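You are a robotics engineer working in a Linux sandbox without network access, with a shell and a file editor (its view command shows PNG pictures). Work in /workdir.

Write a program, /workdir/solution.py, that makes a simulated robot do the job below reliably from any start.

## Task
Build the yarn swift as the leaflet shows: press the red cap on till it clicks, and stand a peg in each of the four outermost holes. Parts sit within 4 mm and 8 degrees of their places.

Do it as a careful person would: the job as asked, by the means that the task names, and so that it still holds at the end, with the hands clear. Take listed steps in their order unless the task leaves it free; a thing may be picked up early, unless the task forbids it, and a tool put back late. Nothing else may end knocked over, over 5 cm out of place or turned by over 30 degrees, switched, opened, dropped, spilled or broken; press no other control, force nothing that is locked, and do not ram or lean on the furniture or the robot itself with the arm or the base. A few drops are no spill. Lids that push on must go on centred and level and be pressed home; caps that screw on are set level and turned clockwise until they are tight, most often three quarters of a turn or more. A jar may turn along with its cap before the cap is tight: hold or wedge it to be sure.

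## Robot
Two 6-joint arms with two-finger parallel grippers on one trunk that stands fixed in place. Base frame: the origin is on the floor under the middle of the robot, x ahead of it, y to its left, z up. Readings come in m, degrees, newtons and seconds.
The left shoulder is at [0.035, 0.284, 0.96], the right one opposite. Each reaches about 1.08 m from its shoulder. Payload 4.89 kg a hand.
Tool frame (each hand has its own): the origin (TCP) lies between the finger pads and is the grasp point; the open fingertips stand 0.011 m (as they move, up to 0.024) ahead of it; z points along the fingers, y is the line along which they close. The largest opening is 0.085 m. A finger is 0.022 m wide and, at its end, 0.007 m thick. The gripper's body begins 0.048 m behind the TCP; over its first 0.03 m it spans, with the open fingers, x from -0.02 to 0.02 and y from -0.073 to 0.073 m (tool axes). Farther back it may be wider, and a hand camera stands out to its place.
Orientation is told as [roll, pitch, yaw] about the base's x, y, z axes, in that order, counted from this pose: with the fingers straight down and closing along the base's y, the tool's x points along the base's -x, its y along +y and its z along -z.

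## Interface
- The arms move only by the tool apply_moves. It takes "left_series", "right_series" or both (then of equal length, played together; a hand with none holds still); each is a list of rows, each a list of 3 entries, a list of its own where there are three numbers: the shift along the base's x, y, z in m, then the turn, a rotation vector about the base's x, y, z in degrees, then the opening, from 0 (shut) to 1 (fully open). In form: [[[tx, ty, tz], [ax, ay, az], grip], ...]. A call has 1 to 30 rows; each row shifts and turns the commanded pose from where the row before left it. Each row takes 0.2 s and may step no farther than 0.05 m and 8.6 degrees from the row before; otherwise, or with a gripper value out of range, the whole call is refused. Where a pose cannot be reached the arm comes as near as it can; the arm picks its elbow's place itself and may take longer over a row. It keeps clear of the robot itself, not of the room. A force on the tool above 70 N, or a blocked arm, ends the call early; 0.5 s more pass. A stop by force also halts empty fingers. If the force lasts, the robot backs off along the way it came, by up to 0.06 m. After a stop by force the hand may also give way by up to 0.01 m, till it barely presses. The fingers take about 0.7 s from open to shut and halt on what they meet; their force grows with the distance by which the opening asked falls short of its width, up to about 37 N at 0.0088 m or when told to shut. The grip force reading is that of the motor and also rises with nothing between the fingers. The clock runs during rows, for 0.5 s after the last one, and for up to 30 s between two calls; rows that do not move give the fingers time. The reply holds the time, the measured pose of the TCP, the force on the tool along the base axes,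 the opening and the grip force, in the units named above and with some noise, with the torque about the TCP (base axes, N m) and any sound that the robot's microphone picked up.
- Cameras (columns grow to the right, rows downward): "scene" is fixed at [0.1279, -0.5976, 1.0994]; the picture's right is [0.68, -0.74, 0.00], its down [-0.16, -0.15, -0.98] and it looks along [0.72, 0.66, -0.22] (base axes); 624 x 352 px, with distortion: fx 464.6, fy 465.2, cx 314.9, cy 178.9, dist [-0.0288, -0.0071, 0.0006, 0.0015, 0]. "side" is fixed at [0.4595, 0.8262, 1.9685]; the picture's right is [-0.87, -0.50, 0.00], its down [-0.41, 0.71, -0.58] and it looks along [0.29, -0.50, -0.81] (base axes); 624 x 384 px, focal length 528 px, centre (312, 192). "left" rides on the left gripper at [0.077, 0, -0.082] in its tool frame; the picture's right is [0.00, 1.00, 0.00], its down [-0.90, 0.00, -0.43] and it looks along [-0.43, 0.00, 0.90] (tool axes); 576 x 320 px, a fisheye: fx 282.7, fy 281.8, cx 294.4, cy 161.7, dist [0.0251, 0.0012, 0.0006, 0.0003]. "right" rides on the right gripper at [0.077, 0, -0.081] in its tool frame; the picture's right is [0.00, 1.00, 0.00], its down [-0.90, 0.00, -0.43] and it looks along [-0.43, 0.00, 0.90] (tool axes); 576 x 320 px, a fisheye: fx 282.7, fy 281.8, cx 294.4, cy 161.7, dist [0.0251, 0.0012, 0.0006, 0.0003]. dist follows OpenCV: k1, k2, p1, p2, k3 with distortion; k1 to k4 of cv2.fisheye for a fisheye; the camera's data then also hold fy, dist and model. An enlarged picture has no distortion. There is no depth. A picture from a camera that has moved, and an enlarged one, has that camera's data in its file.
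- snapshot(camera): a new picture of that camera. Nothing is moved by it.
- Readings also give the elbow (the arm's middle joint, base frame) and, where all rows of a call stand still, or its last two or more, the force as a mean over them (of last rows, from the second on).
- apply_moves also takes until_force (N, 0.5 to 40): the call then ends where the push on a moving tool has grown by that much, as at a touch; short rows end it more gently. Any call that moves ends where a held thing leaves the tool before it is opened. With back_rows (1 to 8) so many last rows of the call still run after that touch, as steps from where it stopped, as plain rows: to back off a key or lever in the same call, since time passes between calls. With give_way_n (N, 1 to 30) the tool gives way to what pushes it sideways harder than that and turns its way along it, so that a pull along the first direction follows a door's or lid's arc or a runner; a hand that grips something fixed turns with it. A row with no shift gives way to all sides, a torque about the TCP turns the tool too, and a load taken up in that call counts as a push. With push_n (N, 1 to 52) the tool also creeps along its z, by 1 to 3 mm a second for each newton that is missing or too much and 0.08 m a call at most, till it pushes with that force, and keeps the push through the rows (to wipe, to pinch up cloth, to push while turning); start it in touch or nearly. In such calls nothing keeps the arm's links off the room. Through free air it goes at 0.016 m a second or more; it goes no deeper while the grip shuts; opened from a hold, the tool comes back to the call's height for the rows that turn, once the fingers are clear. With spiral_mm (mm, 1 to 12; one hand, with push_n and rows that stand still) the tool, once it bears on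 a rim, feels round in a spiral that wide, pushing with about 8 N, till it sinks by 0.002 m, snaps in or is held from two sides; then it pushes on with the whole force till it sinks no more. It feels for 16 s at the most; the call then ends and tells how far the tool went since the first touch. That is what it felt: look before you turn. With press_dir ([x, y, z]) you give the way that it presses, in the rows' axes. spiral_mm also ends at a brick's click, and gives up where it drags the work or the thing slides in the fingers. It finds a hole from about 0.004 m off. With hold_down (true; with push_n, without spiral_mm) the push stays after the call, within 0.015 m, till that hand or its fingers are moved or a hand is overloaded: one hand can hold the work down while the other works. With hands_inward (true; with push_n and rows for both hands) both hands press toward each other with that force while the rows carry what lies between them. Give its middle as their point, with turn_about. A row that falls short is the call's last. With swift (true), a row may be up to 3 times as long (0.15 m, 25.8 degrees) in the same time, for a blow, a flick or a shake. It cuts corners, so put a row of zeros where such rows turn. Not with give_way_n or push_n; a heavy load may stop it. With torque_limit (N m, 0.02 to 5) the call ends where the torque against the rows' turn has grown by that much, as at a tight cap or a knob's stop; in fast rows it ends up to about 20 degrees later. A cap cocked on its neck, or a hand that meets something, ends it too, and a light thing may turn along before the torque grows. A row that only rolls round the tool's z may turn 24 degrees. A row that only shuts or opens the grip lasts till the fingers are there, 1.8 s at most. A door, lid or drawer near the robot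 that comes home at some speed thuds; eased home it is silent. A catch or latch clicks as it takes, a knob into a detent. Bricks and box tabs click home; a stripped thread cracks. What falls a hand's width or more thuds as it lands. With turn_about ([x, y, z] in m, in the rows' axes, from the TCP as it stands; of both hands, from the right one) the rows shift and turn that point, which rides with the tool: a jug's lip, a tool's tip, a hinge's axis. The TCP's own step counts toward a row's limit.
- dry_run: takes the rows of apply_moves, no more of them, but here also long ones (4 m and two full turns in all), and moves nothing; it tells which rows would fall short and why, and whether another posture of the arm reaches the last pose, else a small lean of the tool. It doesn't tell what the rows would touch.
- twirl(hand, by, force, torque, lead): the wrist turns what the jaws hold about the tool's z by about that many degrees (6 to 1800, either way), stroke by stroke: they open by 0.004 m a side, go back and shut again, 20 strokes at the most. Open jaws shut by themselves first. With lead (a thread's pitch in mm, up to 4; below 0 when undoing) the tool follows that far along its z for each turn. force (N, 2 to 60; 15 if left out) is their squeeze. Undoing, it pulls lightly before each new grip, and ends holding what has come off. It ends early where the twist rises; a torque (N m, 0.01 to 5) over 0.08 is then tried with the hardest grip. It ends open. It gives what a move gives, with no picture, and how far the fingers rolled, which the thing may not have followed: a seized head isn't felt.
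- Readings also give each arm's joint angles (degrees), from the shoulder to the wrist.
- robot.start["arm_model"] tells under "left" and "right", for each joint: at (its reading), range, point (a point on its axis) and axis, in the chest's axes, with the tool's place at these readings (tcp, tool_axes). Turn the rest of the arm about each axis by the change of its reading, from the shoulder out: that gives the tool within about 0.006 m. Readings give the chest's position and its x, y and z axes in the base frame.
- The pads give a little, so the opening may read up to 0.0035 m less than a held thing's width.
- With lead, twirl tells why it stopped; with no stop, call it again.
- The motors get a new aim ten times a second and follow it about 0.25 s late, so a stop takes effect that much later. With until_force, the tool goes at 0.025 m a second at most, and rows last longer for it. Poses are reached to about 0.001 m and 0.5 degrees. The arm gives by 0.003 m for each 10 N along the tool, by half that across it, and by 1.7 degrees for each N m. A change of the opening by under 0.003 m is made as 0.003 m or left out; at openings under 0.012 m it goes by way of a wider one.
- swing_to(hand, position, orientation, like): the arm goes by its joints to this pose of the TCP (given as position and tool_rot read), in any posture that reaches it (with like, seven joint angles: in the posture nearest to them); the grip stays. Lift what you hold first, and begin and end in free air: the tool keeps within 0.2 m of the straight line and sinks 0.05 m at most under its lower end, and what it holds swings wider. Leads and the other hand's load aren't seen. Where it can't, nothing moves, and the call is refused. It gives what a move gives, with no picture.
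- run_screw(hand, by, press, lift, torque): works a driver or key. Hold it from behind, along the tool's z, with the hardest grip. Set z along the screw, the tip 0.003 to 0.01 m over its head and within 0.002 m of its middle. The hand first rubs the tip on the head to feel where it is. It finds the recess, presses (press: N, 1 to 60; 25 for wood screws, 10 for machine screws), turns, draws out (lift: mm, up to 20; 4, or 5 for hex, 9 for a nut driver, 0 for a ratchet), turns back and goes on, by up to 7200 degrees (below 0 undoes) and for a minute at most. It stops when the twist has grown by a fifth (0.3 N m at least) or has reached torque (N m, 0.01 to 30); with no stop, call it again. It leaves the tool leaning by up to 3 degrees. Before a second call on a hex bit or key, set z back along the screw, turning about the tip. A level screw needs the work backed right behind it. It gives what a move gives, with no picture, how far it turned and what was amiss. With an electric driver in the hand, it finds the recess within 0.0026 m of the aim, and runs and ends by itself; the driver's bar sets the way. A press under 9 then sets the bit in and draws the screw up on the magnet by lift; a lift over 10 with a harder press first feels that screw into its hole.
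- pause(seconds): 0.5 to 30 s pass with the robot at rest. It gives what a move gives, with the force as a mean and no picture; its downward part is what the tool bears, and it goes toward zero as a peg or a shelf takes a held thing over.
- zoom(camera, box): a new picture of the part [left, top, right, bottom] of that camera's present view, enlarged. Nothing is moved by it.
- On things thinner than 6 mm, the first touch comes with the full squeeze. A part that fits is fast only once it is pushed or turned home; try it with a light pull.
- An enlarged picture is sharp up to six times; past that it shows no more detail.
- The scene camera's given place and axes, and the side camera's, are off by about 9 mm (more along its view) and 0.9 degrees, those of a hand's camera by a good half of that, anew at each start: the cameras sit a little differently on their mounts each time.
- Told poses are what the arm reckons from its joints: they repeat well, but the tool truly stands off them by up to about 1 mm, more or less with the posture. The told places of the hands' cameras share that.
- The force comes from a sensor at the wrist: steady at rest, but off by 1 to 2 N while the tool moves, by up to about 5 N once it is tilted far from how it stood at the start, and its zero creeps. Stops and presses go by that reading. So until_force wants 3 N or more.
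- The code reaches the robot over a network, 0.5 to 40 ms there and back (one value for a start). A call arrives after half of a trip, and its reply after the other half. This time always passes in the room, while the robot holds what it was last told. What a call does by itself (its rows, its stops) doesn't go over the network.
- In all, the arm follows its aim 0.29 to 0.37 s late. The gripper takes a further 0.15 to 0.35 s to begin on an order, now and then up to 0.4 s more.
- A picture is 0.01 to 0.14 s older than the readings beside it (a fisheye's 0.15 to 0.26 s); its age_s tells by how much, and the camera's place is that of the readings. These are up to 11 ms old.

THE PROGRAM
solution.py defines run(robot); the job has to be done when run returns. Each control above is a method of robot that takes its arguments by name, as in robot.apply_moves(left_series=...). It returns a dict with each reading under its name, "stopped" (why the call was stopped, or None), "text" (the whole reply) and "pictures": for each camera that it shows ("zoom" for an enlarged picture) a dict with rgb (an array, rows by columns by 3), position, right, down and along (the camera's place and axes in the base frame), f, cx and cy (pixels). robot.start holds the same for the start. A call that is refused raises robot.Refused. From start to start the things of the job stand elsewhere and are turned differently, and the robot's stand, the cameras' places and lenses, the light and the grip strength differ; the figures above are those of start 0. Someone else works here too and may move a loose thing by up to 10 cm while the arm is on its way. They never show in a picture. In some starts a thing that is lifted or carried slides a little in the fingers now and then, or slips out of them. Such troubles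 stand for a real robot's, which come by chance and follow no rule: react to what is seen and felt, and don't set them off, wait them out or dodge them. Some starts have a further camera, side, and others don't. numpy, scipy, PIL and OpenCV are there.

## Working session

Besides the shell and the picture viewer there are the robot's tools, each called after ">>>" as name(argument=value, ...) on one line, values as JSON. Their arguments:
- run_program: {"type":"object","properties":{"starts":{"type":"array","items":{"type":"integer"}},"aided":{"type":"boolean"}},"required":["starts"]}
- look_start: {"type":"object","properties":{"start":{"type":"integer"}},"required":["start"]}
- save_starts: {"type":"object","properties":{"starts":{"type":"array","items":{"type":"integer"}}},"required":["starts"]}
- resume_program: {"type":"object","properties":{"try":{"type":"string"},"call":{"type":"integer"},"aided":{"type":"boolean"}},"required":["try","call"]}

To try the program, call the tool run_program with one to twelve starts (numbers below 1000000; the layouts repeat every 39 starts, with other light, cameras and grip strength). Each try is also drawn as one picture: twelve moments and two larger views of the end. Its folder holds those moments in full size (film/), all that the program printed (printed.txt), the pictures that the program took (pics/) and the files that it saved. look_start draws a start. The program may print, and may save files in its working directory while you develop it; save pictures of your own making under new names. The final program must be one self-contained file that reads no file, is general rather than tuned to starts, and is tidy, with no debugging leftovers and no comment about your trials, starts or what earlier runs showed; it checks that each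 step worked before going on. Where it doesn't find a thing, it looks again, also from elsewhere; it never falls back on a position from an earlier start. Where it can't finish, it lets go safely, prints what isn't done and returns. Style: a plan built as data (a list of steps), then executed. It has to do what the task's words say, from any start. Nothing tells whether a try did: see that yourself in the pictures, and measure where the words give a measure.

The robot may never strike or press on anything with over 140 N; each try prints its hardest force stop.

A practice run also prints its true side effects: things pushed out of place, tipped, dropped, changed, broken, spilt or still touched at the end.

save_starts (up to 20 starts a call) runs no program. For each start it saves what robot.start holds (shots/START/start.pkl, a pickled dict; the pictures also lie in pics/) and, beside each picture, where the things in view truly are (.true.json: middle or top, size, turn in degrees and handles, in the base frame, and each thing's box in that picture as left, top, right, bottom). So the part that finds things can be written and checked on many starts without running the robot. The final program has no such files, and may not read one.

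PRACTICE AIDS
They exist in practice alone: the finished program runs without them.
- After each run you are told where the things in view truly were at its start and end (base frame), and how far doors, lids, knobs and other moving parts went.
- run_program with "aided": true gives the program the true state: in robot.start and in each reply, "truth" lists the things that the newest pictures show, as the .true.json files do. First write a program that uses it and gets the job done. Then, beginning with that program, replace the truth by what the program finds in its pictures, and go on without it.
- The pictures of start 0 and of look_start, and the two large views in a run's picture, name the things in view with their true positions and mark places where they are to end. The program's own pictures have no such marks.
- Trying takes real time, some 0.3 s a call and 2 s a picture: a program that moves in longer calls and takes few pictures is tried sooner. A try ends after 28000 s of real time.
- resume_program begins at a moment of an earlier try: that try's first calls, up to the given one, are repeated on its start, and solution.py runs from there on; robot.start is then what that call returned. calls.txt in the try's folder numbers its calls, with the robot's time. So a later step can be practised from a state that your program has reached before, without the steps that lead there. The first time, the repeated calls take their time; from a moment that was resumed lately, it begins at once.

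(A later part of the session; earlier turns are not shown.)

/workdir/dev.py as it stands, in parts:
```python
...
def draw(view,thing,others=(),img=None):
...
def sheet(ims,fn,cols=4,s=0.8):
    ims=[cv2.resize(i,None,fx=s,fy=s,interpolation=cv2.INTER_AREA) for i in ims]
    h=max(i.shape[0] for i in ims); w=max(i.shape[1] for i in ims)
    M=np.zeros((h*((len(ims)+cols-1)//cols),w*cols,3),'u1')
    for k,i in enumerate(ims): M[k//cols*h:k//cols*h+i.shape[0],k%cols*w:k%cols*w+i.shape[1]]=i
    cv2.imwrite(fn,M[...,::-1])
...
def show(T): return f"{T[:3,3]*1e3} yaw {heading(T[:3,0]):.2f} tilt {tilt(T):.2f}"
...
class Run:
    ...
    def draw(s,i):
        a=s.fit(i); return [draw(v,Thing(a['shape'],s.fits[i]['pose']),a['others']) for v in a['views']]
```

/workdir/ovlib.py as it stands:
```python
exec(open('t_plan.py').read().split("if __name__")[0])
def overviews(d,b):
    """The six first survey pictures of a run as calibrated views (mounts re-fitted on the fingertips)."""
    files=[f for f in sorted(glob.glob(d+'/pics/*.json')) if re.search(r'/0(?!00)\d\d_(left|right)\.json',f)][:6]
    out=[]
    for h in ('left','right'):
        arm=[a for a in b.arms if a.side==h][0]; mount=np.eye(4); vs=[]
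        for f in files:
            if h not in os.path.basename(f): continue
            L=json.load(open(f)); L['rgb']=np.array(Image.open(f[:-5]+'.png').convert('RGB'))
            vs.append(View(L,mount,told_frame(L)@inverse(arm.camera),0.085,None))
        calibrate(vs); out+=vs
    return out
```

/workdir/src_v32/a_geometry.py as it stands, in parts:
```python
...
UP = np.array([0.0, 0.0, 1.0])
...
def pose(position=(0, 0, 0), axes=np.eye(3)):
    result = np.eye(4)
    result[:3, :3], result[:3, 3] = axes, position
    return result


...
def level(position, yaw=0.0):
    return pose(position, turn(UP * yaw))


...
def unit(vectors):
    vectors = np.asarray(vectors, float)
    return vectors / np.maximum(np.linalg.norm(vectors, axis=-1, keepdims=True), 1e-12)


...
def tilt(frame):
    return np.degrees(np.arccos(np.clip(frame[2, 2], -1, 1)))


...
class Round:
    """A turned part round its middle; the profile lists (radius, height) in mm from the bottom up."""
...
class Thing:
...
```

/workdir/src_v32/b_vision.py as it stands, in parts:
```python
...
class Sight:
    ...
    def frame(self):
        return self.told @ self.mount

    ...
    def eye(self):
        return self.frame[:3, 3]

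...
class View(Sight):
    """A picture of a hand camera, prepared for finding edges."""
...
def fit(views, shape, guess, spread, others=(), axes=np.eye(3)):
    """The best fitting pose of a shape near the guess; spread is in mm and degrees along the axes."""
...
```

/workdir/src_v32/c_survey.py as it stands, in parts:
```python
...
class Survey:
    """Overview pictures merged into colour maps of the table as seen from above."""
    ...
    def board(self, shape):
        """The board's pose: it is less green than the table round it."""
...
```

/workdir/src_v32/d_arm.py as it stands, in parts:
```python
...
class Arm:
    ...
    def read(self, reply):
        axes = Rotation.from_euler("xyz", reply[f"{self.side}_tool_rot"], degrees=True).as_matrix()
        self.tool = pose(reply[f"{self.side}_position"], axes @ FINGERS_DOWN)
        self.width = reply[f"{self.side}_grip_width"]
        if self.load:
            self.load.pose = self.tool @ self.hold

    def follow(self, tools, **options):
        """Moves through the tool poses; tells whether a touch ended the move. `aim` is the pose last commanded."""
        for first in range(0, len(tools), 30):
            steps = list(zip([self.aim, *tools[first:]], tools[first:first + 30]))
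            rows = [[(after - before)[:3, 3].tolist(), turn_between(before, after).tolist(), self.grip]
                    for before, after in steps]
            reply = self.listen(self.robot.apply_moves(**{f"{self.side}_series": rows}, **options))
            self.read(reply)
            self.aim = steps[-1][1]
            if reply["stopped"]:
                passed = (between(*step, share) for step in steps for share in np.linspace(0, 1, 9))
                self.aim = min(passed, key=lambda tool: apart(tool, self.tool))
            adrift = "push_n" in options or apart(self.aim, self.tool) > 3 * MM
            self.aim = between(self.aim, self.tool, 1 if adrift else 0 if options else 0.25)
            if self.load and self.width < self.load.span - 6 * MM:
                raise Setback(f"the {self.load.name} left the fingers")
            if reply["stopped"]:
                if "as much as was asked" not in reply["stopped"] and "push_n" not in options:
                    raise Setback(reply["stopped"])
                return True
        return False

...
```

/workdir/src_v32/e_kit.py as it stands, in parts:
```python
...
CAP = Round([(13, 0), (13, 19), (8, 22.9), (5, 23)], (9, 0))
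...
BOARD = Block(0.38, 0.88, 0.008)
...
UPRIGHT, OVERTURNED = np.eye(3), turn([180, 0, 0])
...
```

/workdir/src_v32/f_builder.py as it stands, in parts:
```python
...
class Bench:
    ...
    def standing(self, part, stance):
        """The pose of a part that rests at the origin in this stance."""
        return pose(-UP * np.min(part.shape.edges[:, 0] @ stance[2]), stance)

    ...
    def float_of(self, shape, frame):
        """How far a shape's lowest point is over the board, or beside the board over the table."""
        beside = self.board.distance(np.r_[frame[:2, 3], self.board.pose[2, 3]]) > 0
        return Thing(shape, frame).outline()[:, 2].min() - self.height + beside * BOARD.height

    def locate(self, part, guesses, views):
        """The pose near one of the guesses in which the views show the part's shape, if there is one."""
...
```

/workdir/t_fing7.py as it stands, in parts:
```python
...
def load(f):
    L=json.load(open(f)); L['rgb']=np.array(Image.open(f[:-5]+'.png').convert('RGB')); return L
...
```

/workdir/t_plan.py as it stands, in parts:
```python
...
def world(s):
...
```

>>> run_program(starts=[222,223,224,225,227,228,229,230,231,232,233,234])

```text
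start 222: the program ran to its end; ended at 606 s after 272 calls; force stops 0; side effects: none; picture: runs/038_start222/film.png
truly, at the start (base frame, m): cross foot middle [0.871, 0.306, 0.763], turned 153.0 degrees; swift hub middle [0.659, -0.167, 0.764], turned -135.0 degrees; brass collar middle [0.713, -0.062, 0.757], turned -104.0 degrees; swift arm middle [0.85, 0.413, 0.768], turned 0.0 degrees; swift arm middle [0.85, 0.477, 0.768], turned 0.0 degrees; yarn peg middle [0.825, -0.13, 0.803], turned -90.0 degrees; yarn peg middle [0.825, -0.18, 0.803], turned -90.0 degrees; yarn peg middle [0.825, -0.23, 0.803], turned -90.0 degrees; yarn peg middle [0.825, -0.28, 0.803], turned -90.0 degrees; spindle cap middle [0.95, -0.14, 0.76], turned 155.0 degrees
truly, at the end (base frame, m): cross foot middle [0.834, 0.096, 0.763], turned -135.0 degrees; swift hub middle [0.834, 0.096, 0.792], turned -120.0 degrees; brass collar middle [0.834, 0.097, 0.833], turned -60.0 degrees; swift arm middle [0.834, 0.096, 0.816], turned -45.0 degrees; swift arm middle [0.834, 0.097, 0.816], turned 45.0 degrees; yarn peg middle [0.941, 0.202, 0.861], turned -57.0 degrees; yarn peg middle [0.94, -0.01, 0.861], turned -72.0 degrees; yarn peg middle [0.727, -0.009, 0.861], turned -75.0 degrees; yarn peg middle [0.729, 0.202, 0.861], turned -72.0 degrees; spindle cap middle [0.834, 0.096, 0.853], turned 139.0 degrees
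The yarn swift is built.

start 223: the program ran to its end; ended at 766 s after 343 calls; force stops 0; side effects: none; picture: runs/038_start223/film.png
truly, at the start (base frame, m): cross foot middle [0.775, 0.239, 0.763], turned -4.0 degrees; swift hub middle [0.915, -0.329, 0.764], turned -112.0 degrees; brass collar middle [0.665, -0.301, 0.757], turned -21.0 degrees; swift arm middle [0.85, 0.363, 0.768], turned 0.0 degrees; swift arm middle [0.85, 0.427, 0.768], turned 0.0 degrees; yarn peg middle [0.825, -0.18, 0.803], turned -90.0 degrees; yarn peg middle [0.825, -0.23, 0.803], turned -90.0 degrees; yarn peg middle [0.825, -0.28, 0.803], turned -90.0 degrees; yarn peg middle [0.825, -0.33, 0.803], turned -90.0 degrees; spindle cap middle [0.786, -0.348, 0.76], turned -179.0 degrees; spindle foot middle [0.835, 0.045, 0.802], turned -45.0 degrees; yarn swift project board middle [0.84, 0.045, 0.753], turned -90.0 degrees
truly, at the end (base frame, m): cross foot middle [0.835, 0.045, 0.763], turned 45.0 degrees; swift hub middle [0.835, 0.046, 0.792], turned -112.0 degrees; brass collar middle [0.835, 0.045, 0.833], turned -29.0 degrees; swift arm middle [0.835, 0.045, 0.816], turned -45.0 degrees; swift arm middle [0.835, 0.045, 0.816], turned 46.0 degrees; yarn peg middle [0.94, 0.152, 0.861], turned -73.0 degrees; yarn peg middle [0.73, -0.062, 0.861], turned -61.0 degrees; yarn peg middle [0.729, 0.151, 0.861], turned -72.0 degrees; yarn peg middle [0.942, -0.06, 0.861], turned -86.0 degrees; spindle cap middle [0.835, 0.045, 0.853], turned -156.0 degrees
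slot the cross foot into the spindle foot: the cross foot left the fingers
slide the collar on: the collar left the fingers
The yarn swift is built.

start 224: the program ran to its end; ended at 2437 s after 943 calls; force stops 0; side effects: none; picture: runs/038_start224/film.png
truly, at the start (base frame, m): cross foot middle [0.825, 0.285, 0.763], turned 0.0 degrees; swift hub middle [0.705, -0.25, 0.764], turned 12.0 degrees; brass collar middle [0.651, -0.325, 0.757], turned -16.0 degrees; swift arm middle [0.85, 0.363, 0.768], turned 0.0 degrees; swift arm middle [0.85, 0.427, 0.768], turned 0.0 degrees; yarn peg middle [0.825, -0.18, 0.803], turned -90.0 degrees; yarn peg middle [0.825, -0.23, 0.803], turned -90.0 degrees; yarn peg middle [0.825, -0.28, 0.803], turned -90.0 degrees; yarn peg middle [0.825, -0.33, 0.803], turned -90.0 degrees; spindle cap middle [0.661, -0.378, 0.76], turned 96.0 degrees; spindle foot middle [0.835, 0.045, 0.802], turned -45.0 degrees; yarn swift project board middle [0.84, 0.045, 0.753], turned -90.0 degrees
truly, at the end (base frame, m): cross foot middle [0.834, 0.045, 0.763], turned 45.0 degrees; swift hub middle [0.835, 0.044, 0.792], turned 38.0 degrees; brass collar middle [0.835, 0.045, 0.833], turned 44.0 degrees; swift arm middle [0.835, 0.045, 0.816], turned -44.0 degrees; swift arm middle [0.835, 0.045, 0.816], turned 46.0 degrees; yarn peg middle [0.825, -0.18, 0.803], turned -90.0 degrees; yarn peg middle [0.825, -0.23, 0.803], turned -90.0 degrees; yarn peg middle [0.825, -0.28, 0.803], turned -90.0 degrees; yarn peg middle [0.825, -0.33, 0.803], turned -90.0 degrees; spindle cap middle [0.688, 0.048, 0.76], turned -60.0 degrees
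set the cap on: the cap left the fingers
set the cap on: the cap does not go into its seat
set the cap on: the cap does not go into its seat
set the cap on: the cap does not go into its seat
set the cap on: the cap does not go into its seat
set the cap on: the cap does not go into its seat
set the cap on: the cap does not go into its seat
set the cap on: the cap does not go into its seat
set the cap on: the cap does not go into its seat
set the cap on: the cap does not go into its seat
set the cap on: the cap does not go into its seat
set the cap on: the cap does not go into its seat
Not done: set the cap on; press the cap till it clicks; stand peg 1; stand peg 2; stand peg 3; stand peg 4; look over the finished swift

start 225: the program ran to its end; ended at 682 s after 307 calls; force stops 0; side effects: none; picture: runs/038_start225/film.png
truly, at the start (base frame, m): cross foot middle [0.75, 0.231, 0.762], turned -1.0 degrees; swift hub middle [0.689, -0.289, 0.764], turned -13.0 degrees; brass collar middle [0.812, -0.383, 0.757], turned -146.0 degrees; swift arm middle [0.85, 0.363, 0.768], turned 0.0 degrees; swift arm middle [0.85, 0.427, 0.768], turned 0.0 degrees; yarn peg middle [0.825, -0.18, 0.803], turned -90.0 degrees; yarn peg middle [0.825, -0.23, 0.803], turned -90.0 degrees; yarn peg middle [0.825, -0.28, 0.803], turned -90.0 degrees; yarn peg middle [0.825, -0.33, 0.803], turned -90.0 degrees; spindle cap middle [0.672, -0.231, 0.76], turned 98.0 degrees; spindle foot middle [0.835, 0.045, 0.802], turned -45.0 degrees; yarn swift project board middle [0.84, 0.045, 0.753], turned -90.0 degrees
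truly, at the end (base frame, m): cross foot middle [0.835, 0.046, 0.763], turned 45.0 degrees; swift hub middle [0.835, 0.046, 0.792], turned 2.0 degrees; brass collar middle [0.835, 0.046, 0.833], turned -160.0 degrees; swift arm middle [0.835, 0.046, 0.816], turned -44.0 degrees; swift arm middle [0.835, 0.046, 0.816], turned 45.0 degrees; yarn peg middle [0.941, 0.153, 0.861], turned -72.0 degrees; yarn peg middle [0.729, -0.06, 0.861], turned -75.0 degrees; yarn peg middle [0.728, 0.151, 0.861], turned -72.0 degrees; yarn peg middle [0.942, -0.059, 0.861], turned -87.0 degrees; spindle cap middle [0.835, 0.046, 0.853], turned 114.0 degrees
slot the second arm into it: the upper arm left the fingers
The yarn swift is built.

start 227: the program ran to its end; ended at 611 s after 280 calls; force stops 0; side effects: none; picture: runs/038_start227/film.png
truly, at the start (base frame, m): cross foot middle [0.837, 0.13, 0.763], turned -12.0 degrees; swift hub middle [0.928, -0.239, 0.764], turned -98.0 degrees; brass collar middle [0.793, -0.2, 0.757], turned -178.0 degrees; swift arm middle [0.85, 0.263, 0.768], turned 0.0 degrees; swift arm middle [0.85, 0.327, 0.768], turned 0.0 degrees; yarn peg middle [0.825, -0.28, 0.803], turned -90.0 degrees; yarn peg middle [0.825, -0.33, 0.803], turned -90.0 degrees; yarn peg middle [0.825, -0.38, 0.803], turned -90.0 degrees; yarn peg middle [0.825, -0.43, 0.803], turned -90.0 degrees; spindle cap middle [0.668, -0.359, 0.76], turned 123.0 degrees; spindle foot middle [0.835, -0.055, 0.802], turned -45.0 degrees
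truly, at the end (base frame, m): cross foot middle [0.834, -0.055, 0.763], turned 45.0 degrees; swift hub middle [0.835, -0.055, 0.792], turned -83.0 degrees; brass collar middle [0.835, -0.055, 0.833], turned -133.0 degrees; swift arm middle [0.835, -0.055, 0.816], turned -45.0 degrees; swift arm middle [0.835, -0.055, 0.816], turned 45.0 degrees; yarn peg middle [0.942, 0.05, 0.861], turned -48.0 degrees; yarn peg middle [0.941, -0.161, 0.861], turned -62.0 degrees; yarn peg middle [0.729, 0.051, 0.861], turned -48.0 degrees; yarn peg middle [0.728, -0.161, 0.861], turned -62.0 degrees; spindle cap middle [0.835, -0.055, 0.853], turned 153.0 degrees
The yarn swift is built.

start 228: the program ran to its end; ended at 638 s after 281 calls; force stops 0; side effects: none; picture: runs/038_start228/film.png
truly, at the start (base frame, m): cross foot middle [0.737, 0.222, 0.762], turned -1.0 degrees; swift hub middle [0.659, -0.193, 0.764], turned 21.0 degrees; brass collar middle [0.875, -0.222, 0.757], turned 178.0 degrees; swift arm middle [0.85, 0.363, 0.768], turned 0.0 degrees; swift arm middle [0.85, 0.427, 0.768], turned 0.0 degrees; yarn peg middle [0.825, -0.18, 0.803], turned -90.0 degrees; yarn peg middle [0.825, -0.23, 0.803], turned -90.0 degrees; yarn peg middle [0.825, -0.28, 0.803], turned -90.0 degrees; yarn peg middle [0.825, -0.33, 0.803], turned -90.0 degrees; spindle cap middle [0.655, -0.339, 0.76], turned 39.0 degrees; spindle foot middle [0.835, 0.045, 0.802], turned -45.0 degrees; yarn swift project board middle [0.84, 0.045, 0.753], turned -90.0 degrees
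truly, at the end (base frame, m): cross foot middle [0.835, 0.046, 0.763], turned 45.0 degrees; swift hub middle [0.835, 0.045, 0.792], turned 35.0 degrees; brass collar middle [0.835, 0.045, 0.833], turned -141.0 degrees; swift arm middle [0.835, 0.045, 0.816], turned -46.0 degrees; swift arm middle [0.835, 0.045, 0.816], turned 44.0 degrees; yarn peg middle [0.944, 0.149, 0.861], turned -103.0 degrees; yarn peg middle [0.727, -0.058, 0.861], turned -76.0 degrees; yarn peg middle [0.731, 0.152, 0.861], turned -71.0 degrees; yarn peg middle [0.94, -0.061, 0.861], turned -79.0 degrees; spindle cap middle [0.835, 0.046, 0.853], turned 64.0 degrees
The yarn swift is built.

start 229: the program ran to its end; ended at 644 s after 283 calls; force stops 0; side effects: none; picture: runs/038_start229/film.png
truly, at the start (base frame, m): cross foot middle [0.745, 0.245, 0.763], turned -156.0 degrees; swift hub middle [0.912, -0.163, 0.764], turned -15.0 degrees; brass collar middle [0.876, -0.272, 0.757], turned -41.0 degrees; swift arm middle [0.85, 0.363, 0.768], turned 0.0 degrees; swift arm middle [0.85, 0.427, 0.768], turned 0.0 degrees; yarn peg middle [0.825, -0.18, 0.803], turned -90.0 degrees; yarn peg middle [0.825, -0.23, 0.803], turned -90.0 degrees; yarn peg middle [0.825, -0.28, 0.803], turned -90.0 degrees; yarn peg middle [0.825, -0.33, 0.803], turned -90.0 degrees; spindle cap middle [0.678, -0.187, 0.76], turned 55.0 degrees; spindle foot middle [0.835, 0.045, 0.802], turned -45.0 degrees; yarn swift project board middle [0.84, 0.045, 0.753], turned -90.0 degrees
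truly, at the end (base frame, m): cross foot middle [0.835, 0.044, 0.763], turned -135.0 degrees; swift hub middle [0.835, 0.044, 0.792], turned 30.0 degrees; brass collar middle [0.835, 0.045, 0.833], turned 4.0 degrees; swift arm middle [0.835, 0.045, 0.816], turned -45.0 degrees; swift arm middle [0.836, 0.045, 0.816], turned 45.0 degrees; yarn peg middle [0.941, 0.151, 0.861], turned -73.0 degrees; yarn peg middle [0.729, -0.062, 0.861], turned -62.0 degrees; yarn peg middle [0.729, 0.15, 0.861], turned -72.0 degrees; yarn peg middle [0.941, -0.062, 0.861], turned -87.0 degrees; spindle cap middle [0.835, 0.045, 0.853], turned 69.0 degrees
The yarn swift is built.

start 230: the program ran to its end; ended at 824 s after 359 calls; force stops 0; side effects: none; picture: runs/038_start230/film.png
truly, at the start (base frame, m): cross foot middle [0.902, 0.25, 0.763], turned -180.0 degrees; swift hub middle [0.998, -0.237, 0.764], turned -70.0 degrees; brass collar middle [0.695, -0.277, 0.755], turned 88.0 degrees; swift arm middle [0.9, 0.313, 0.768], turned 0.0 degrees; swift arm middle [0.9, 0.377, 0.768], turned 0.0 degrees; yarn peg middle [0.875, -0.23, 0.803], turned -90.0 degrees; yarn peg middle [0.875, -0.28, 0.803], turned -90.0 degrees; yarn peg middle [0.875, -0.33, 0.803], turned -90.0 degrees; yarn peg middle [0.875, -0.38, 0.803], turned -90.0 degrees; spindle cap middle [0.926, -0.274, 0.76], turned -73.0 degrees
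truly, at the end (base frame, m): cross foot middle [0.883, -0.005, 0.763], turned -135.0 degrees; swift hub middle [0.884, -0.006, 0.792], turned -83.0 degrees; brass collar middle [0.883, -0.005, 0.833], turned 132.0 degrees; swift arm middle [0.883, -0.006, 0.816], turned -15.0 degrees; swift arm middle [0.883, -0.006, 0.816], turned 73.0 degrees; yarn peg middle [0.876, -0.159, 0.758], turned -67.0 degrees; yarn peg middle [1.028, -0.043, 0.861], turned -29.0 degrees; yarn peg middle [0.737, 0.033, 0.861], turned -24.0 degrees; yarn peg middle [0.925, 0.138, 0.861], turned -45.0 degrees; spindle cap middle [0.883, -0.005, 0.853], turned -44.0 degrees
slide the collar on: the collar left the fingers
stand peg 1: the peg 3 left the fingers
stand peg 4: stopped in row 1 (right hand): the held thing left the tool; the commanded pose is now the measured one
stand peg 4: the fingers did not close on the peg 3
stand peg 4: the peg 3 is not where it was
bring the arms near the feet: there is no way to swing the arms
bring the arms near the feet: there is no way to swing the arms
bring the arms near the feet: there is no way to swing the arms
bring the arms near the feet: there is no way to swing the arms
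bring the arms near the feet: there is no way to swing the arms
bring the arms near the feet: there is no way to swing the arms
bring the arms near the feet: there is no way to swing the arms
bring the arms near the feet: there is no way to swing the arms
bring the arms near the feet: there is no way to swing the arms
bring the arms near the feet: there is no way to swing the arms
bring the arms near the feet: there is no way to swing the arms
bring the arms near the feet: there is no way to swing the arms
Not done: bring the arms near the feet; stand peg 4; leave the arms over the feet; look over the finished swift

start 231: the program ran to its end; ended at 643 s after 284 calls; force stops 0; side effects: none; picture: runs/038_start231/film.png
truly, at the start (base frame, m): cross foot middle [0.856, 0.31, 0.763], turned -169.0 degrees; swift hub middle [0.768, -0.355, 0.762], turned -112.0 degrees; brass collar middle [0.804, -0.073, 0.757], turned -80.0 degrees; swift arm middle [0.85, 0.413, 0.768], turned 0.0 degrees; swift arm middle [0.85, 0.477, 0.768], turned 0.0 degrees; yarn peg middle [0.825, -0.13, 0.803], turned -90.0 degrees; yarn peg middle [0.825, -0.18, 0.803], turned -90.0 degrees; yarn peg middle [0.825, -0.23, 0.803], turned -90.0 degrees; yarn peg middle [0.825, -0.28, 0.803], turned -90.0 degrees; spindle cap middle [0.705, -0.081, 0.76], turned 147.0 degrees; spindle foot middle [0.835, 0.095, 0.802], turned -45.0 degrees
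truly, at the end (base frame, m): cross foot middle [0.834, 0.096, 0.763], turned -135.0 degrees; swift hub middle [0.835, 0.096, 0.792], turned -36.0 degrees; brass collar middle [0.834, 0.096, 0.833], turned -1.0 degrees; swift arm middle [0.835, 0.095, 0.816], turned -44.0 degrees; swift arm middle [0.834, 0.095, 0.816], turned 46.0 degrees; yarn peg middle [0.939, 0.202, 0.861], turned -57.0 degrees; yarn peg middle [0.942, -0.009, 0.861], turned -73.0 degrees; yarn peg middle [0.729, -0.012, 0.861], turned -74.0 degrees; yarn peg middle [0.727, 0.2, 0.861], turned -72.0 degrees; spindle cap middle [0.834, 0.095, 0.853], turned -166.0 degrees
The yarn swift is built.

start 232: the program ran to its end; ended at 590 s after 271 calls; force stops 0; side effects: none; picture: runs/038_start232/film.png
truly, at the start (base frame, m): cross foot middle [0.871, 0.277, 0.763], turned -161.0 degrees; swift hub middle [0.715, -0.083, 0.764], turned -25.0 degrees; brass collar middle [0.807, -0.062, 0.757], turned -46.0 degrees; swift arm middle [0.9, 0.413, 0.768], turned 0.0 degrees; swift arm middle [0.9, 0.477, 0.768], turned 0.0 degrees; yarn peg middle [0.875, -0.13, 0.803], turned -90.0 degrees; yarn peg middle [0.875, -0.18, 0.803], turned -90.0 degrees; yarn peg middle [0.875, -0.23, 0.803], turned -90.0 degrees; yarn peg middle [0.875, -0.28, 0.803], turned -90.0 degrees; spindle cap middle [0.96, -0.076, 0.76], turned 25.0 degrees; spindle foot middle [0.885, 0.095, 0.802], turned -45.0 degrees
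truly, at the end (base frame, m): cross foot middle [0.885, 0.095, 0.763], turned -135.0 degrees; swift hub middle [0.886, 0.095, 0.792], turned -9.0 degrees; brass collar middle [0.885, 0.095, 0.833], turned -46.0 degrees; swift arm middle [0.885, 0.095, 0.816], turned -45.0 degrees; swift arm middle [0.885, 0.095, 0.816], turned 45.0 degrees; yarn peg middle [0.99, 0.202, 0.861], turned -57.0 degrees; yarn peg middle [0.78, -0.012, 0.861], turned -73.0 degrees; yarn peg middle [0.779, 0.2, 0.861], turned -72.0 degrees; yarn peg middle [0.992, -0.01, 0.861], turned -74.0 degrees; spindle cap middle [0.885, 0.095, 0.853], turned 42.0 degrees
The yarn swift is built.

start 233: the program ran to its end; ended at 607 s after 274 calls; force stops 0; side effects: none; picture: runs/038_start233/film.png
truly, at the start (base frame, m): cross foot middle [0.956, 0.265, 0.763], turned 7.0 degrees; swift hub middle [0.82, -0.411, 0.76], turned -86.0 degrees; brass collar middle [0.936, -0.404, 0.753], turned -169.0 degrees; swift arm middle [0.9, 0.363, 0.768], turned 0.0 degrees; swift arm middle [0.9, 0.427, 0.768], turned 0.0 degrees; yarn peg middle [0.875, -0.18, 0.803], turned -90.0 degrees; yarn peg middle [0.875, -0.23, 0.803], turned -90.0 degrees; yarn peg middle [0.875, -0.28, 0.803], turned -90.0 degrees; yarn peg middle [0.875, -0.33, 0.803], turned -90.0 degrees; spindle cap middle [0.785, -0.195, 0.76], turned -55.0 degrees
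truly, at the end (base frame, m): cross foot middle [0.885, 0.045, 0.763], turned 45.0 degrees; swift hub middle [0.885, 0.046, 0.792], turned 5.0 degrees; brass collar middle [0.885, 0.045, 0.833], turned -62.0 degrees; swift arm middle [0.885, 0.045, 0.816], turned -45.0 degrees; swift arm middle [0.885, 0.045, 0.816], turned 45.0 degrees; yarn peg middle [0.99, 0.152, 0.861], turned -72.0 degrees; yarn peg middle [0.78, -0.061, 0.861], turned -74.0 degrees; yarn peg middle [0.779, 0.152, 0.861], turned -73.0 degrees; yarn peg middle [0.99, -0.061, 0.861], turned -87.0 degrees; spindle cap middle [0.885, 0.045, 0.853], turned -38.0 degrees
The yarn swift is built.

start 234: the program ran to its end; ended at 674 s after 286 calls; force stops 0; side effects: none; picture: runs/038_start234/film.png
truly, at the start (base frame, m): cross foot middle [0.875, 0.335, 0.763], turned 0.0 degrees; swift hub middle [0.932, -0.288, 0.764], turned 162.0 degrees; brass collar middle [0.711, -0.158, 0.757], turned -136.0 degrees; swift arm middle [0.9, 0.413, 0.768], turned 0.0 degrees; swift arm middle [0.9, 0.477, 0.768], turned 0.0 degrees; yarn peg middle [0.875, -0.13, 0.803], turned -90.0 degrees; yarn peg middle [0.875, -0.18, 0.803], turned -90.0 degrees; yarn peg middle [0.875, -0.23, 0.803], turned -90.0 degrees; yarn peg middle [0.875, -0.28, 0.803], turned -90.0 degrees; spindle cap middle [0.909, -0.067, 0.76], turned 50.0 degrees
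truly, at the end (base frame, m): cross foot middle [0.885, 0.095, 0.763], turned 45.0 degrees; swift hub middle [0.885, 0.096, 0.792], turned 102.0 degrees; brass collar middle [0.884, 0.096, 0.833], turned -150.0 degrees; swift arm middle [0.884, 0.096, 0.816], turned -45.0 degrees; swift arm middle [0.884, 0.096, 0.816], turned 45.0 degrees; yarn peg middle [0.989, 0.202, 0.861], turned -58.0 degrees; yarn peg middle [0.778, -0.011, 0.861], turned -72.0 degrees; yarn peg middle [0.778, 0.201, 0.861], turned -73.0 degrees; yarn peg middle [0.991, -0.01, 0.861], turned -73.0 degrees; spindle cap middle [0.884, 0.096, 0.853], turned 35.0 degrees
The yarn swift is built.
```

```bash
cd /workdir && ls runs/038_start224/pics | grep png | awk 'NR>44 && NR<100' | sed 's/.png//' | tr '\n' ' '; echo; sed -n '160,240p' runs/038_start224/calls.txt | sed 's/apply_moves/m/; s/ s / /' | tr '\n' ';'; cat hack_resume.py | head -40
```

```text
109_zoom 115_zoom 123_zoom 125_zoom 128_zoom 131_zoom 137_zoom 145_zoom 147_zoom 149_zoom 152_zoom 157_zoom 159_zoom 172_zoom 175_zoom 178_zoom 181_zoom 187_zoom 193_zoom 195_zoom 197_zoom 201_zoom 211_zoom 213_zoom 216_left 218_left 220_left 225_right 227_right 229_right 231_zoom 233_zoom 237_zoom 239_zoom 242_zoom 248_zoom 256_zoom 258_zoom 260_zoom 268_zoom 270_zoom 272_zoom 284_zoom 286_zoom 289_left 292_left 294_left 297_right 299_right 301_right 304_zoom 306_zoom 309_zoom 311_zoom 314_zoom 
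160 359.1 m;161 359.1 zoom;162 361.6 m;163 361.6 zoom;164 364.9 m;165 364.9 zoom;166 370.4 m;167 373.9 m;168 373.9 zoom;169 376.9 m;170 378.4 m;171 380.1 m;172 382.4 m;173 383.7 m;174 385.5 m;175 388.1 m;176 391.8 m;177 391.8 zoom;178 395.0 m;179 395.0 zoom;180 401.0 m;181 402.4 m;182 402.4 snapshot;183 404.8 m;184 404.8 snapshot;185 407.1 m;186 407.1 snapshot;187 409.2 m;188 412.5 m;189 414.6 m;190 414.6 snapshot;191 416.9 m;192 416.9 snapshot;193 419.2 m;194 419.2 snapshot;195 421.9 m;196 421.9 zoom;197 427.3 m;198 427.3 zoom;199 438.7 m;200 443.1 m;201 443.1 zoom;202 447.0 m;203 447.0 zoom;204 452.0 m;205 455.5 m;206 455.5 zoom;207 458.6 m;208 460.0 m;209 461.7 m;210 467.3 m;211 467.3 zoom;212 469.5 m;213 470.8 m;214 472.4 m;215 489.7 m;216 491.0 m;217 494.4 m;218 494.4 zoom;219 497.6 m;220 497.6 zoom;221 504.8 m;222 504.9 zoom;223 506.9 m;224 508.3 m;225 509.9 m;226 527.2 m;227 528.4 m;228 531.8 m;229 531.8 zoom;230 535.1 m;231 535.1 zoom;232 543.2 m;233 543.2 zoom;234 545.5 m;235 546.8 m;236 548.4 m;237 565.7 m;238 566.9 m;239 570.5 m;240 575.5 m;
# ---- DEV: start from a resumed moment; the first plan for each bar is refused so that it is dragged
_run2=run
def run(robot):
    class R:
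        Refused=robot.Refused
        def __getattr__(s,k): return getattr(robot,k)
    r=R(); r.start=robot.start
    if RESUMED:
        saved=_pk.load(open('/workdir/shots/0/start.pkl','rb'))
        r.start=dict(saved); r.start.update(robot.start); r.start.update(robot.pause(seconds=.5))
        r.start['pictures']={s:robot.snapshot(camera=s)['pictures'][s] for s in ('left','right')}
    _run2(r)
_nw=Builder.next_way; _seen=set()
def _nw2(s,c,seat):
    if c[0].name in DRAGGED and c[0].name not in _seen: _seen.add(c[0].name); return Way()
    return _nw(s,c,seat)
Builder.next_way=_nw2; Builder.make_room=lambda *a:False
PLAN=PLAN[:STEPS]+PLAN[-1:]; MOST_ATTEMPTS=4
```

```bash
cd /workdir && python3 - <<'EOF'
exec(open('dev.py').read())
ims=[]
for n in (201,231,233,242,248,260,304,306):
    im=np.array(Image.open(f'runs/038_start224/pics/{n}_zoom.png').convert('RGB')); im=cv2.resize(im,(400,int(400*im.shape[0]/im.shape[1])))
    cv2.putText(im,str(n),(5,25),0,0.8,(255,255,0),2); ims.append(im)
sheet(ims,'tmp/cap.png',cols=4,s=1)
EOF
```

```text
(no output)
```

View /workdir/tmp/cap.png

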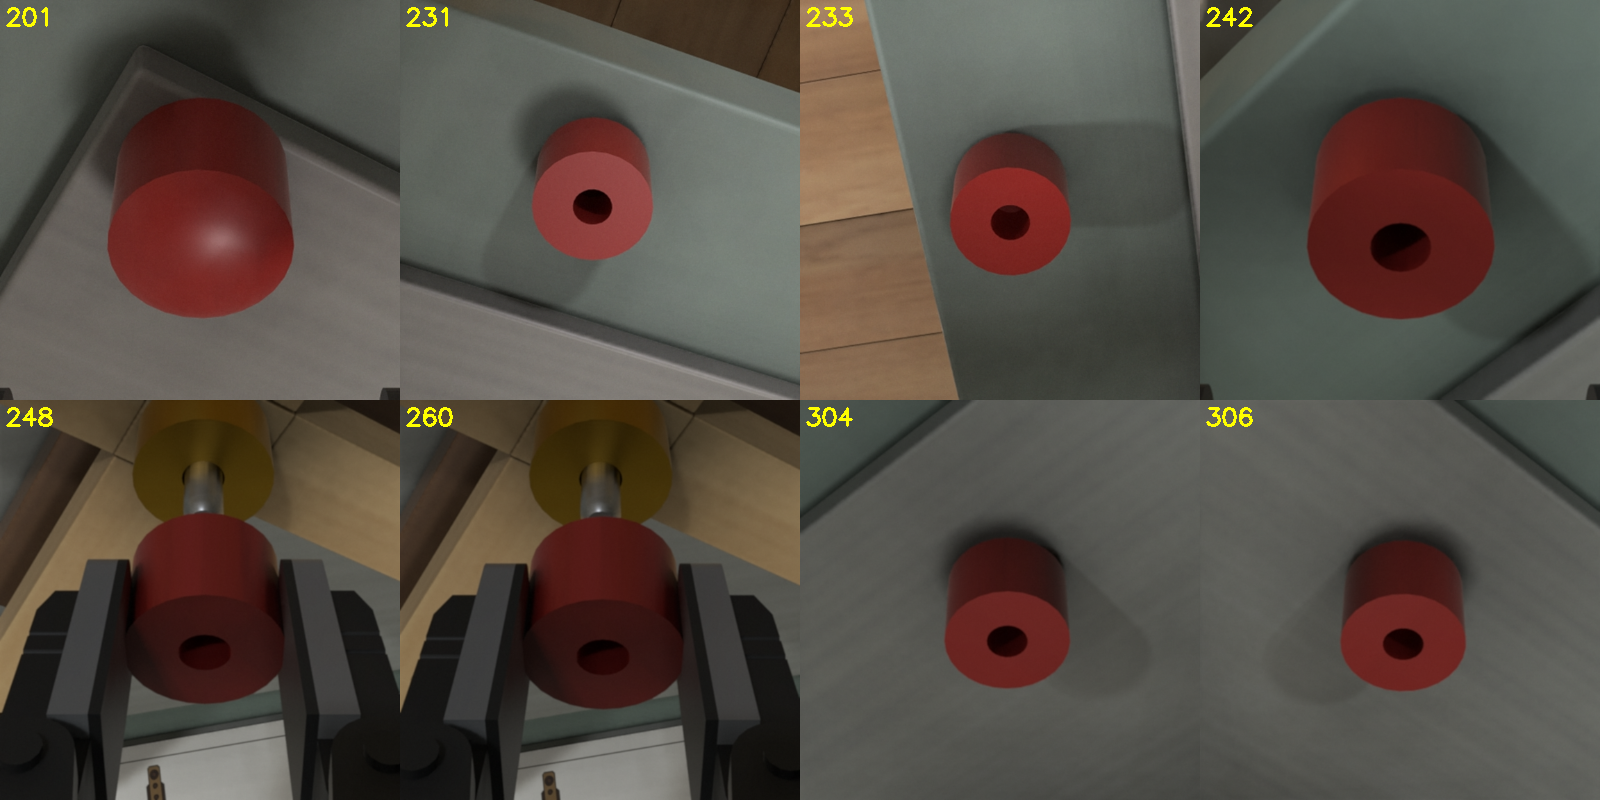

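```bash
cd /workdir && cat >> ovlib.py <<'EOF'
def zoomview(d,n,b,mounts,h,width=0.014,load=None):
    f=f'{d}/pics/{n:03d}_zoom.json'; L=json.load(open(f)); L['rgb']=np.array(Image.open(f[:-5]+'.png').convert('RGB'))
    arm=[a for a in b.arms if a.side==h][0]
    # the nearest full picture gives nothing of the tool; rebuild the tool from the zoom's position
    return View(L,mounts[h],pose(UP*5),width,load)
EOF
cat > t_cap224.py <<'EOF'
exec(open('ovlib.py').read())
d='runs/038_start224'; b=world(29); V=overviews(d,b); mounts=dict(left=V[0].mount,right=V[3].mount)
b.fixtures=[]; b.maps=Survey(V,.749); b.board.pose=b.maps.board(BOARD)
for p in b.parts.values():
    if p is not b.cap: p.pose=level((2,2,2))
def centre(views):
    A=np.zeros((3,3)); c=np.zeros(3)
    for v in views:
        rgb=v.lens['rgb'].astype(float); m=(rgb[...,0]>1.8*rgb[...,1])&(rgb[...,0]>40); y,x=np.argwhere(m).mean(0)
        r=v.frame[:3,:3]@unit([(x-v.lens['cx'])/v.lens['f'],(y-v.lens['cy'])/v.lens['f'],1]); P=np.eye(3)-np.outer(r,r); A+=P; c+=P@v.eye
    return np.linalg.solve(A,c)
if __name__=='__main__':
  for ns,h in (((231,233),'right'),((304,306),'left'),((304,306),'right')):
    views=[zoomview(d,n,b,mounts,h) for n in ns]; c=centre(views); print(ns,h,c*1e3)
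    for k,st in enumerate(b.cap.stances[0][:2]):
        g=level((*c[:2],.749))@b.standing(b.cap,st); f=fit(views,CAP,g,(8,8,8,11,11,.1),[],g[:3,:3])
        print('  ',k,f"sup {f.support:.2f}",show(f.pose),f"float {b.float_of(CAP,f.pose)*1e3:.1f}")
    F=b.locate(b.cap,[level((*c[:2],.749))@b.standing(b.cap,st) for st in b.cap.stances[0]],views); print('  ->',show(F))
    if h=='right' and ns[0]==231: ims=[draw(v,Thing(CAP,P)) for P in (F,f.pose) for v in views]; sheet(ims,'tmp/cap.png',4,0.6)
EOF
python3 t_cap224.py
```

```text
(231, 233) right [ 609.53 -288.45  753.59]
   0 sup 0.98 [ 609.88 -288.23  754.4 ] yaw -0.00 tilt 0.38 float 1.8
   1 sup 0.82 [ 609.88 -288.2   750.5 ] yaw -0.00 tilt 179.57 float -2.0
  -> [ 609.88 -288.23  754.4 ] yaw -0.00 tilt 0.38
(304, 306) left [686.64  46.54 762.8 ]
   0 sup 0.98 [687.12  46.64 764.13] yaw -0.00 tilt 0.20 float 3.6
   1 sup 0.83 [687.08  46.63 760.2 ] yaw -0.00 tilt 179.71 float -0.3
  -> [687.71  46.63 762.68] yaw -0.00 tilt 0.65
(304, 306) right [686.64  49.07 765.01]
   0 sup 0.98 [687.12  49.39 766.12] yaw -0.00 tilt 1.54 float 5.3
   1 sup 0.83 [687.12  49.46 762.24] yaw -0.00 tilt 178.45 float 1.6
  -> [687.89  49.83 763.22] yaw 0.03 tilt 1.94
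```

View /workdir/tmp/cap.png

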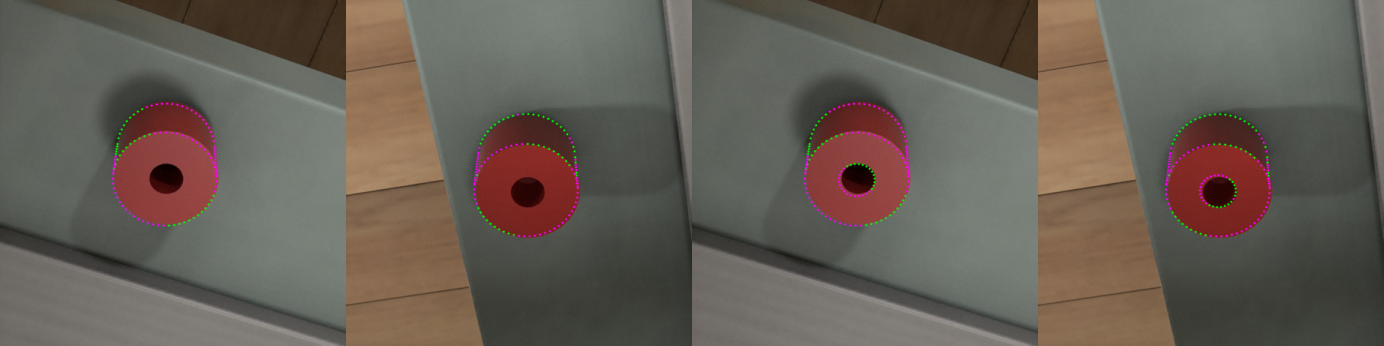

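```bash
cd /workdir && ls runs/038_start230/pics | grep png | tail -32 | sed 's/.png//' | tr '\n' ' '; echo; sed -n '305,359p' runs/038_start230/calls.txt | sed 's/apply_moves/m/; s/ s / /' | tr '\n' ';'; python3 - <<'EOF'
exec(open('dev.py').read())
ims=[]
for f in [f for f in sorted(glob.glob('runs/038_start230/pics/*zoom.png'))][-15:]:
    im=np.array(Image.open(f).convert('RGB')); s=min(330/im.shape[1],260/im.shape[0]); im=cv2.resize(im,None,fx=s,fy=s)
    cv2.putText(im,os.path.basename(f)[:3],(5,25),0,0.8,(255,255,0),2); ims.append(im)
sheet(ims,'tmp/peg.png',cols=5,s=1)
EOF
```

```text
290_left 292_left 294_left 298_right 300_right 302_right 304_zoom 306_zoom 309_zoom 311_zoom 314_zoom 319_zoom 326_zoom 328_zoom 330_zoom 332_zoom 338_zoom 344_zoom 346_zoom 348_zoom 350_zoom 356_zoom 362_zoom 364_zoom 372_zoom 379_zoom 381_zoom 392_zoom 394_zoom 399_zoom 401_zoom 403_zoom 
305 677.3 m;306 677.4 zoom;307 682.0 m;308 683.3 m;309 685.4 m;310 690.4 m;311 690.4 zoom;312 692.8 m;313 696.7 m;314 698.0 m;315 699.8 m;316 700.9 m;317 700.9 zoom;318 708.4 m;319 708.4 zoom;320 711.8 m;321 713.4 m;322 714.7 m;323 716.4 m;324 719.3 m;325 720.6 m;326 720.6 zoom;327 723.9 m;328 725.4 m;329 727.1 m;330 729.0 m;331 738.1 m;332 742.8 m;333 742.8 zoom;334 748.7 m;335 748.7 zoom;336 755.5 m;337 758.3 m;338 761.6 m;339 763.5 m;340 767.4 m;341 768.7 m;342 770.6 m;343 771.6 m;344 775.0 m;345 775.1 zoom;346 780.4 m;347 780.4 zoom;348 789.6 m;349 795.0 m;350 799.8 m;351 799.8 zoom;352 804.0 m;353 804.0 zoom;354 807.6 m;355 807.6 zoom;356 811.5 m;357 813.9 m;358 820.3 m;359 824.4 m;
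```

View /workdir/tmp/peg.png

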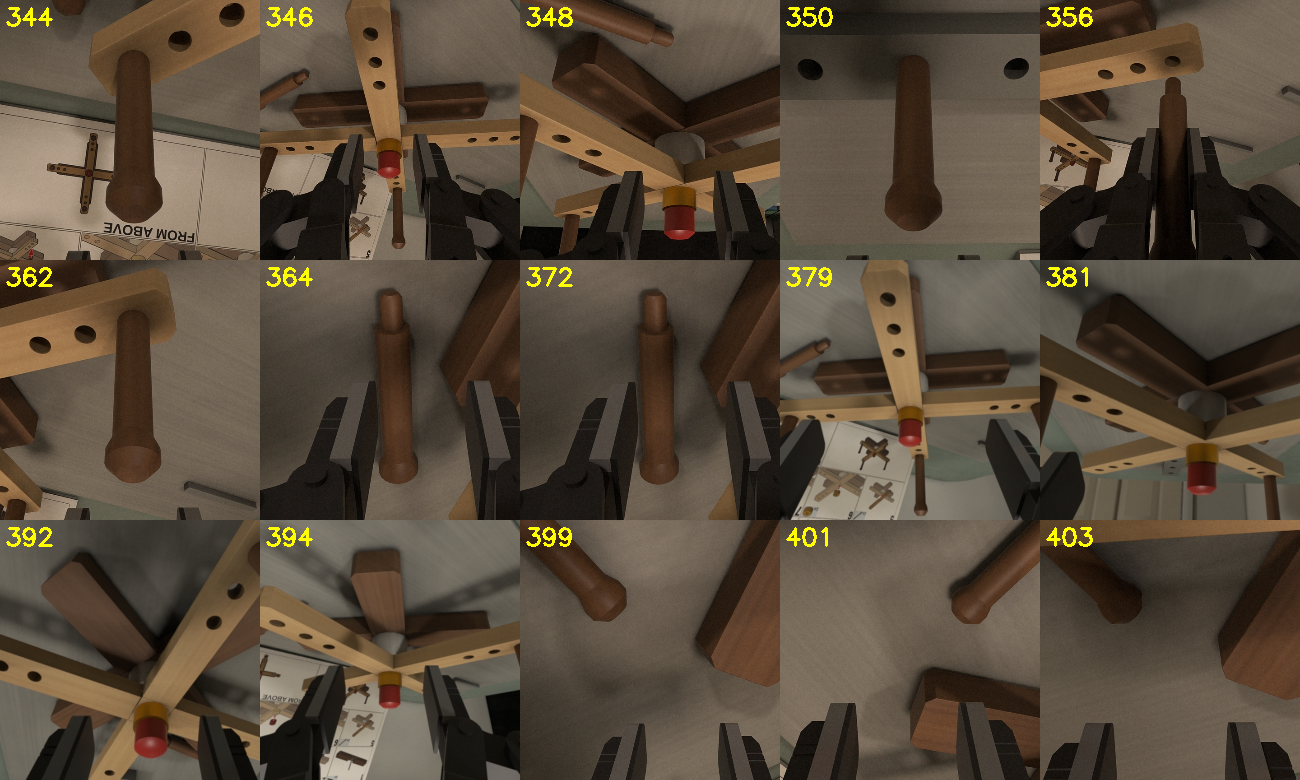

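```bash
cd /workdir && cat > t_hole.py <<'EOF'
exec(open('t_cap224.py').read().split("if __name__")[0])
# bore diameter
for dia in (7.6,8,8.3,8.6,9):
    S=Round([(13, 0), (13, 19), (8, 22.9), (5, 23)], (dia, 0)); out=[]
    for ns,h in (((231,233),'right'),((304,306),'left')):
        views=[zoomview(d,n,b,mounts,h) for n in ns]; c=centre(views)
        g=level((*c[:2],c[2]-.0115))@b.standing(b.cap,OVERTURNED); out.append(fit(views,S,g,(8,8,8,11,11,.1),[],g[:3,:3]).support)
    print(dia,np.array(out),flush=True)
# cap fits in dev runs, by stance
for r in sorted(glob.glob('runs/0[123]*/fits.pkl')):
    if int(r[5:8])<16: continue
    F=pickle.load(open(r,'rb')); idx=[(i,round(tilt(f['pose'])),round(f['support'],2)) for i,f in enumerate(F) if f['shape']=='CAP' and len(f['views'])==2 and f['support']>.85 and tilt(f['pose'])>30]
    if idx: print(r[5:-9],idx[:6],flush=True)
EOF
(OMP_NUM_THREADS=1 python3 t_hole.py > tmp/hole.txt 2>&1 &) ; cat > solution.py <<'EOF'
def run(robot):
    def show(r): print(r.get('time'),r.get('right_position'),r.get('right_tool_rot'),r.get('right_grip_width'),r.get('right_grip_force'),r.get('right_contact_force'),r.get('stopped'),[(t['centre'],t['tilt'],t['yaw']) for t in r.get('truth',[]) if 'peg' in t['name'] and t['centre'][2]<0.79])
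    show(robot.start)
    show(robot.zoom(camera='right',box=[180,150,410,320]))
    show(robot.apply_moves(right_series=[[[0,0,0],[0,0,0],0]]))
    show(robot.zoom(camera='right',box=[180,150,410,320]))
EOF
```

```text
(no output)
```

>>> resume_program(try="038_start230", call=320, aided=true)

```text
start 230: the program ran to its end; ended at 713 s after 3 calls; force stops 0; side effects: swift peg0 is still touched; picture: runs/039_start230/film.png
truly, at the start (base frame, m): cross foot middle [0.902, 0.25, 0.763], turned -180.0 degrees; swift hub middle [0.998, -0.237, 0.764], turned -70.0 degrees; brass collar middle [0.695, -0.277, 0.755], turned 88.0 degrees; swift arm middle [0.9, 0.313, 0.768], turned 0.0 degrees; swift arm middle [0.9, 0.377, 0.768], turned 0.0 degrees; yarn peg middle [0.875, -0.23, 0.803], turned -90.0 degrees; yarn peg middle [0.875, -0.28, 0.803], turned -90.0 degrees; yarn peg middle [0.875, -0.33, 0.803], turned -90.0 degrees; yarn peg middle [0.875, -0.38, 0.803], turned -90.0 degrees; spindle cap middle [0.926, -0.274, 0.76], turned -73.0 degrees
truly, at the end (base frame, m): cross foot middle [0.883, -0.005, 0.763], turned -135.0 degrees; swift hub middle [0.884, -0.006, 0.792], turned -84.0 degrees; brass collar middle [0.884, -0.005, 0.833], turned 104.0 degrees; swift arm middle [0.883, -0.006, 0.816], turned -45.0 degrees; swift arm middle [0.883, -0.005, 0.816], turned 45.0 degrees; yarn peg middle [0.959, -0.133, 0.758], turned 71.0 degrees; yarn peg middle [0.989, -0.112, 0.861], turned -62.0 degrees; yarn peg middle [0.778, 0.101, 0.861], turned -60.0 degrees; yarn peg middle [0.989, 0.101, 0.861], turned -74.0 degrees; spindle cap middle [0.884, -0.005, 0.853], turned -44.0 degrees; yarn swift project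 board middle [0.89, -0.005, 0.753], turned -90.0 degrees; spindle foot middle [0.884, -0.005, 0.802], turned -45.0 degrees; yarn swift leaflet middle [1.198, -0.012, 0.873], turned -89.0 degrees
711.8 [0.9246, -0.1299, 0.782] [15.0, -1.5, -18.8] 0.0295 0.0 [0.4, 0.4, 0.2] None [([0.958, -0.135, 0.758], 88, 71.0)]
None None None None None None None [([0.958, -0.135, 0.758], 88, 71.0)]
713.1 [0.9249, -0.1297, 0.7869] [14.8, -2.1, -18.8] 0.0 13.3 [-0.6, 0.2, 7.4] None [([0.959, -0.133, 0.758], 88, 71.0)]
None None None None None None None [([0.959, -0.133, 0.758], 88, 71.0)]
```

```bash
cd /workdir; cat tmp/hole.txt; cp final_v32.py solution.py
```

```text
7.6 [0.75 0.77]
8 [0.98 0.99]
8.3 [0.98 0.99]
8.6 [0.98 0.99]
9 [0.82 0.83]
016_start41 [(22, 90, np.float64(0.89))]
018_start80 [(24, 90, np.float64(0.93)), (31, 89, np.float64(0.85)), (81, 90, np.float64(0.9)), (82, 90, np.float64(0.9))]
019_start97 [(25, 90, np.float64(0.98)), (128, 90, np.float64(0.97)), (218, 90, np.float64(0.97))]
020_start158 [(24, 89, np.float64(0.93)), (31, 88, np.float64(0.89))]
020_start165 [(83, 90, np.float64(0.96)), (84, 90, np.float64(0.96))]
021_start119 [(23, 90, np.float64(0.96)), (30, 89, np.float64(0.94))]
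022_start136 [(26, 90, np.float64(0.95))]
023_start41 [(22, 90, np.float64(0.94))]
024_start41 [(22, 90, np.float64(0.95))]
028_start175 [(25, 90, np.float64(0.95))]
028_start197 [(22, 90, np.float64(0.89))]
035_start214 [(25, 90, np.float64(0.97))]
```

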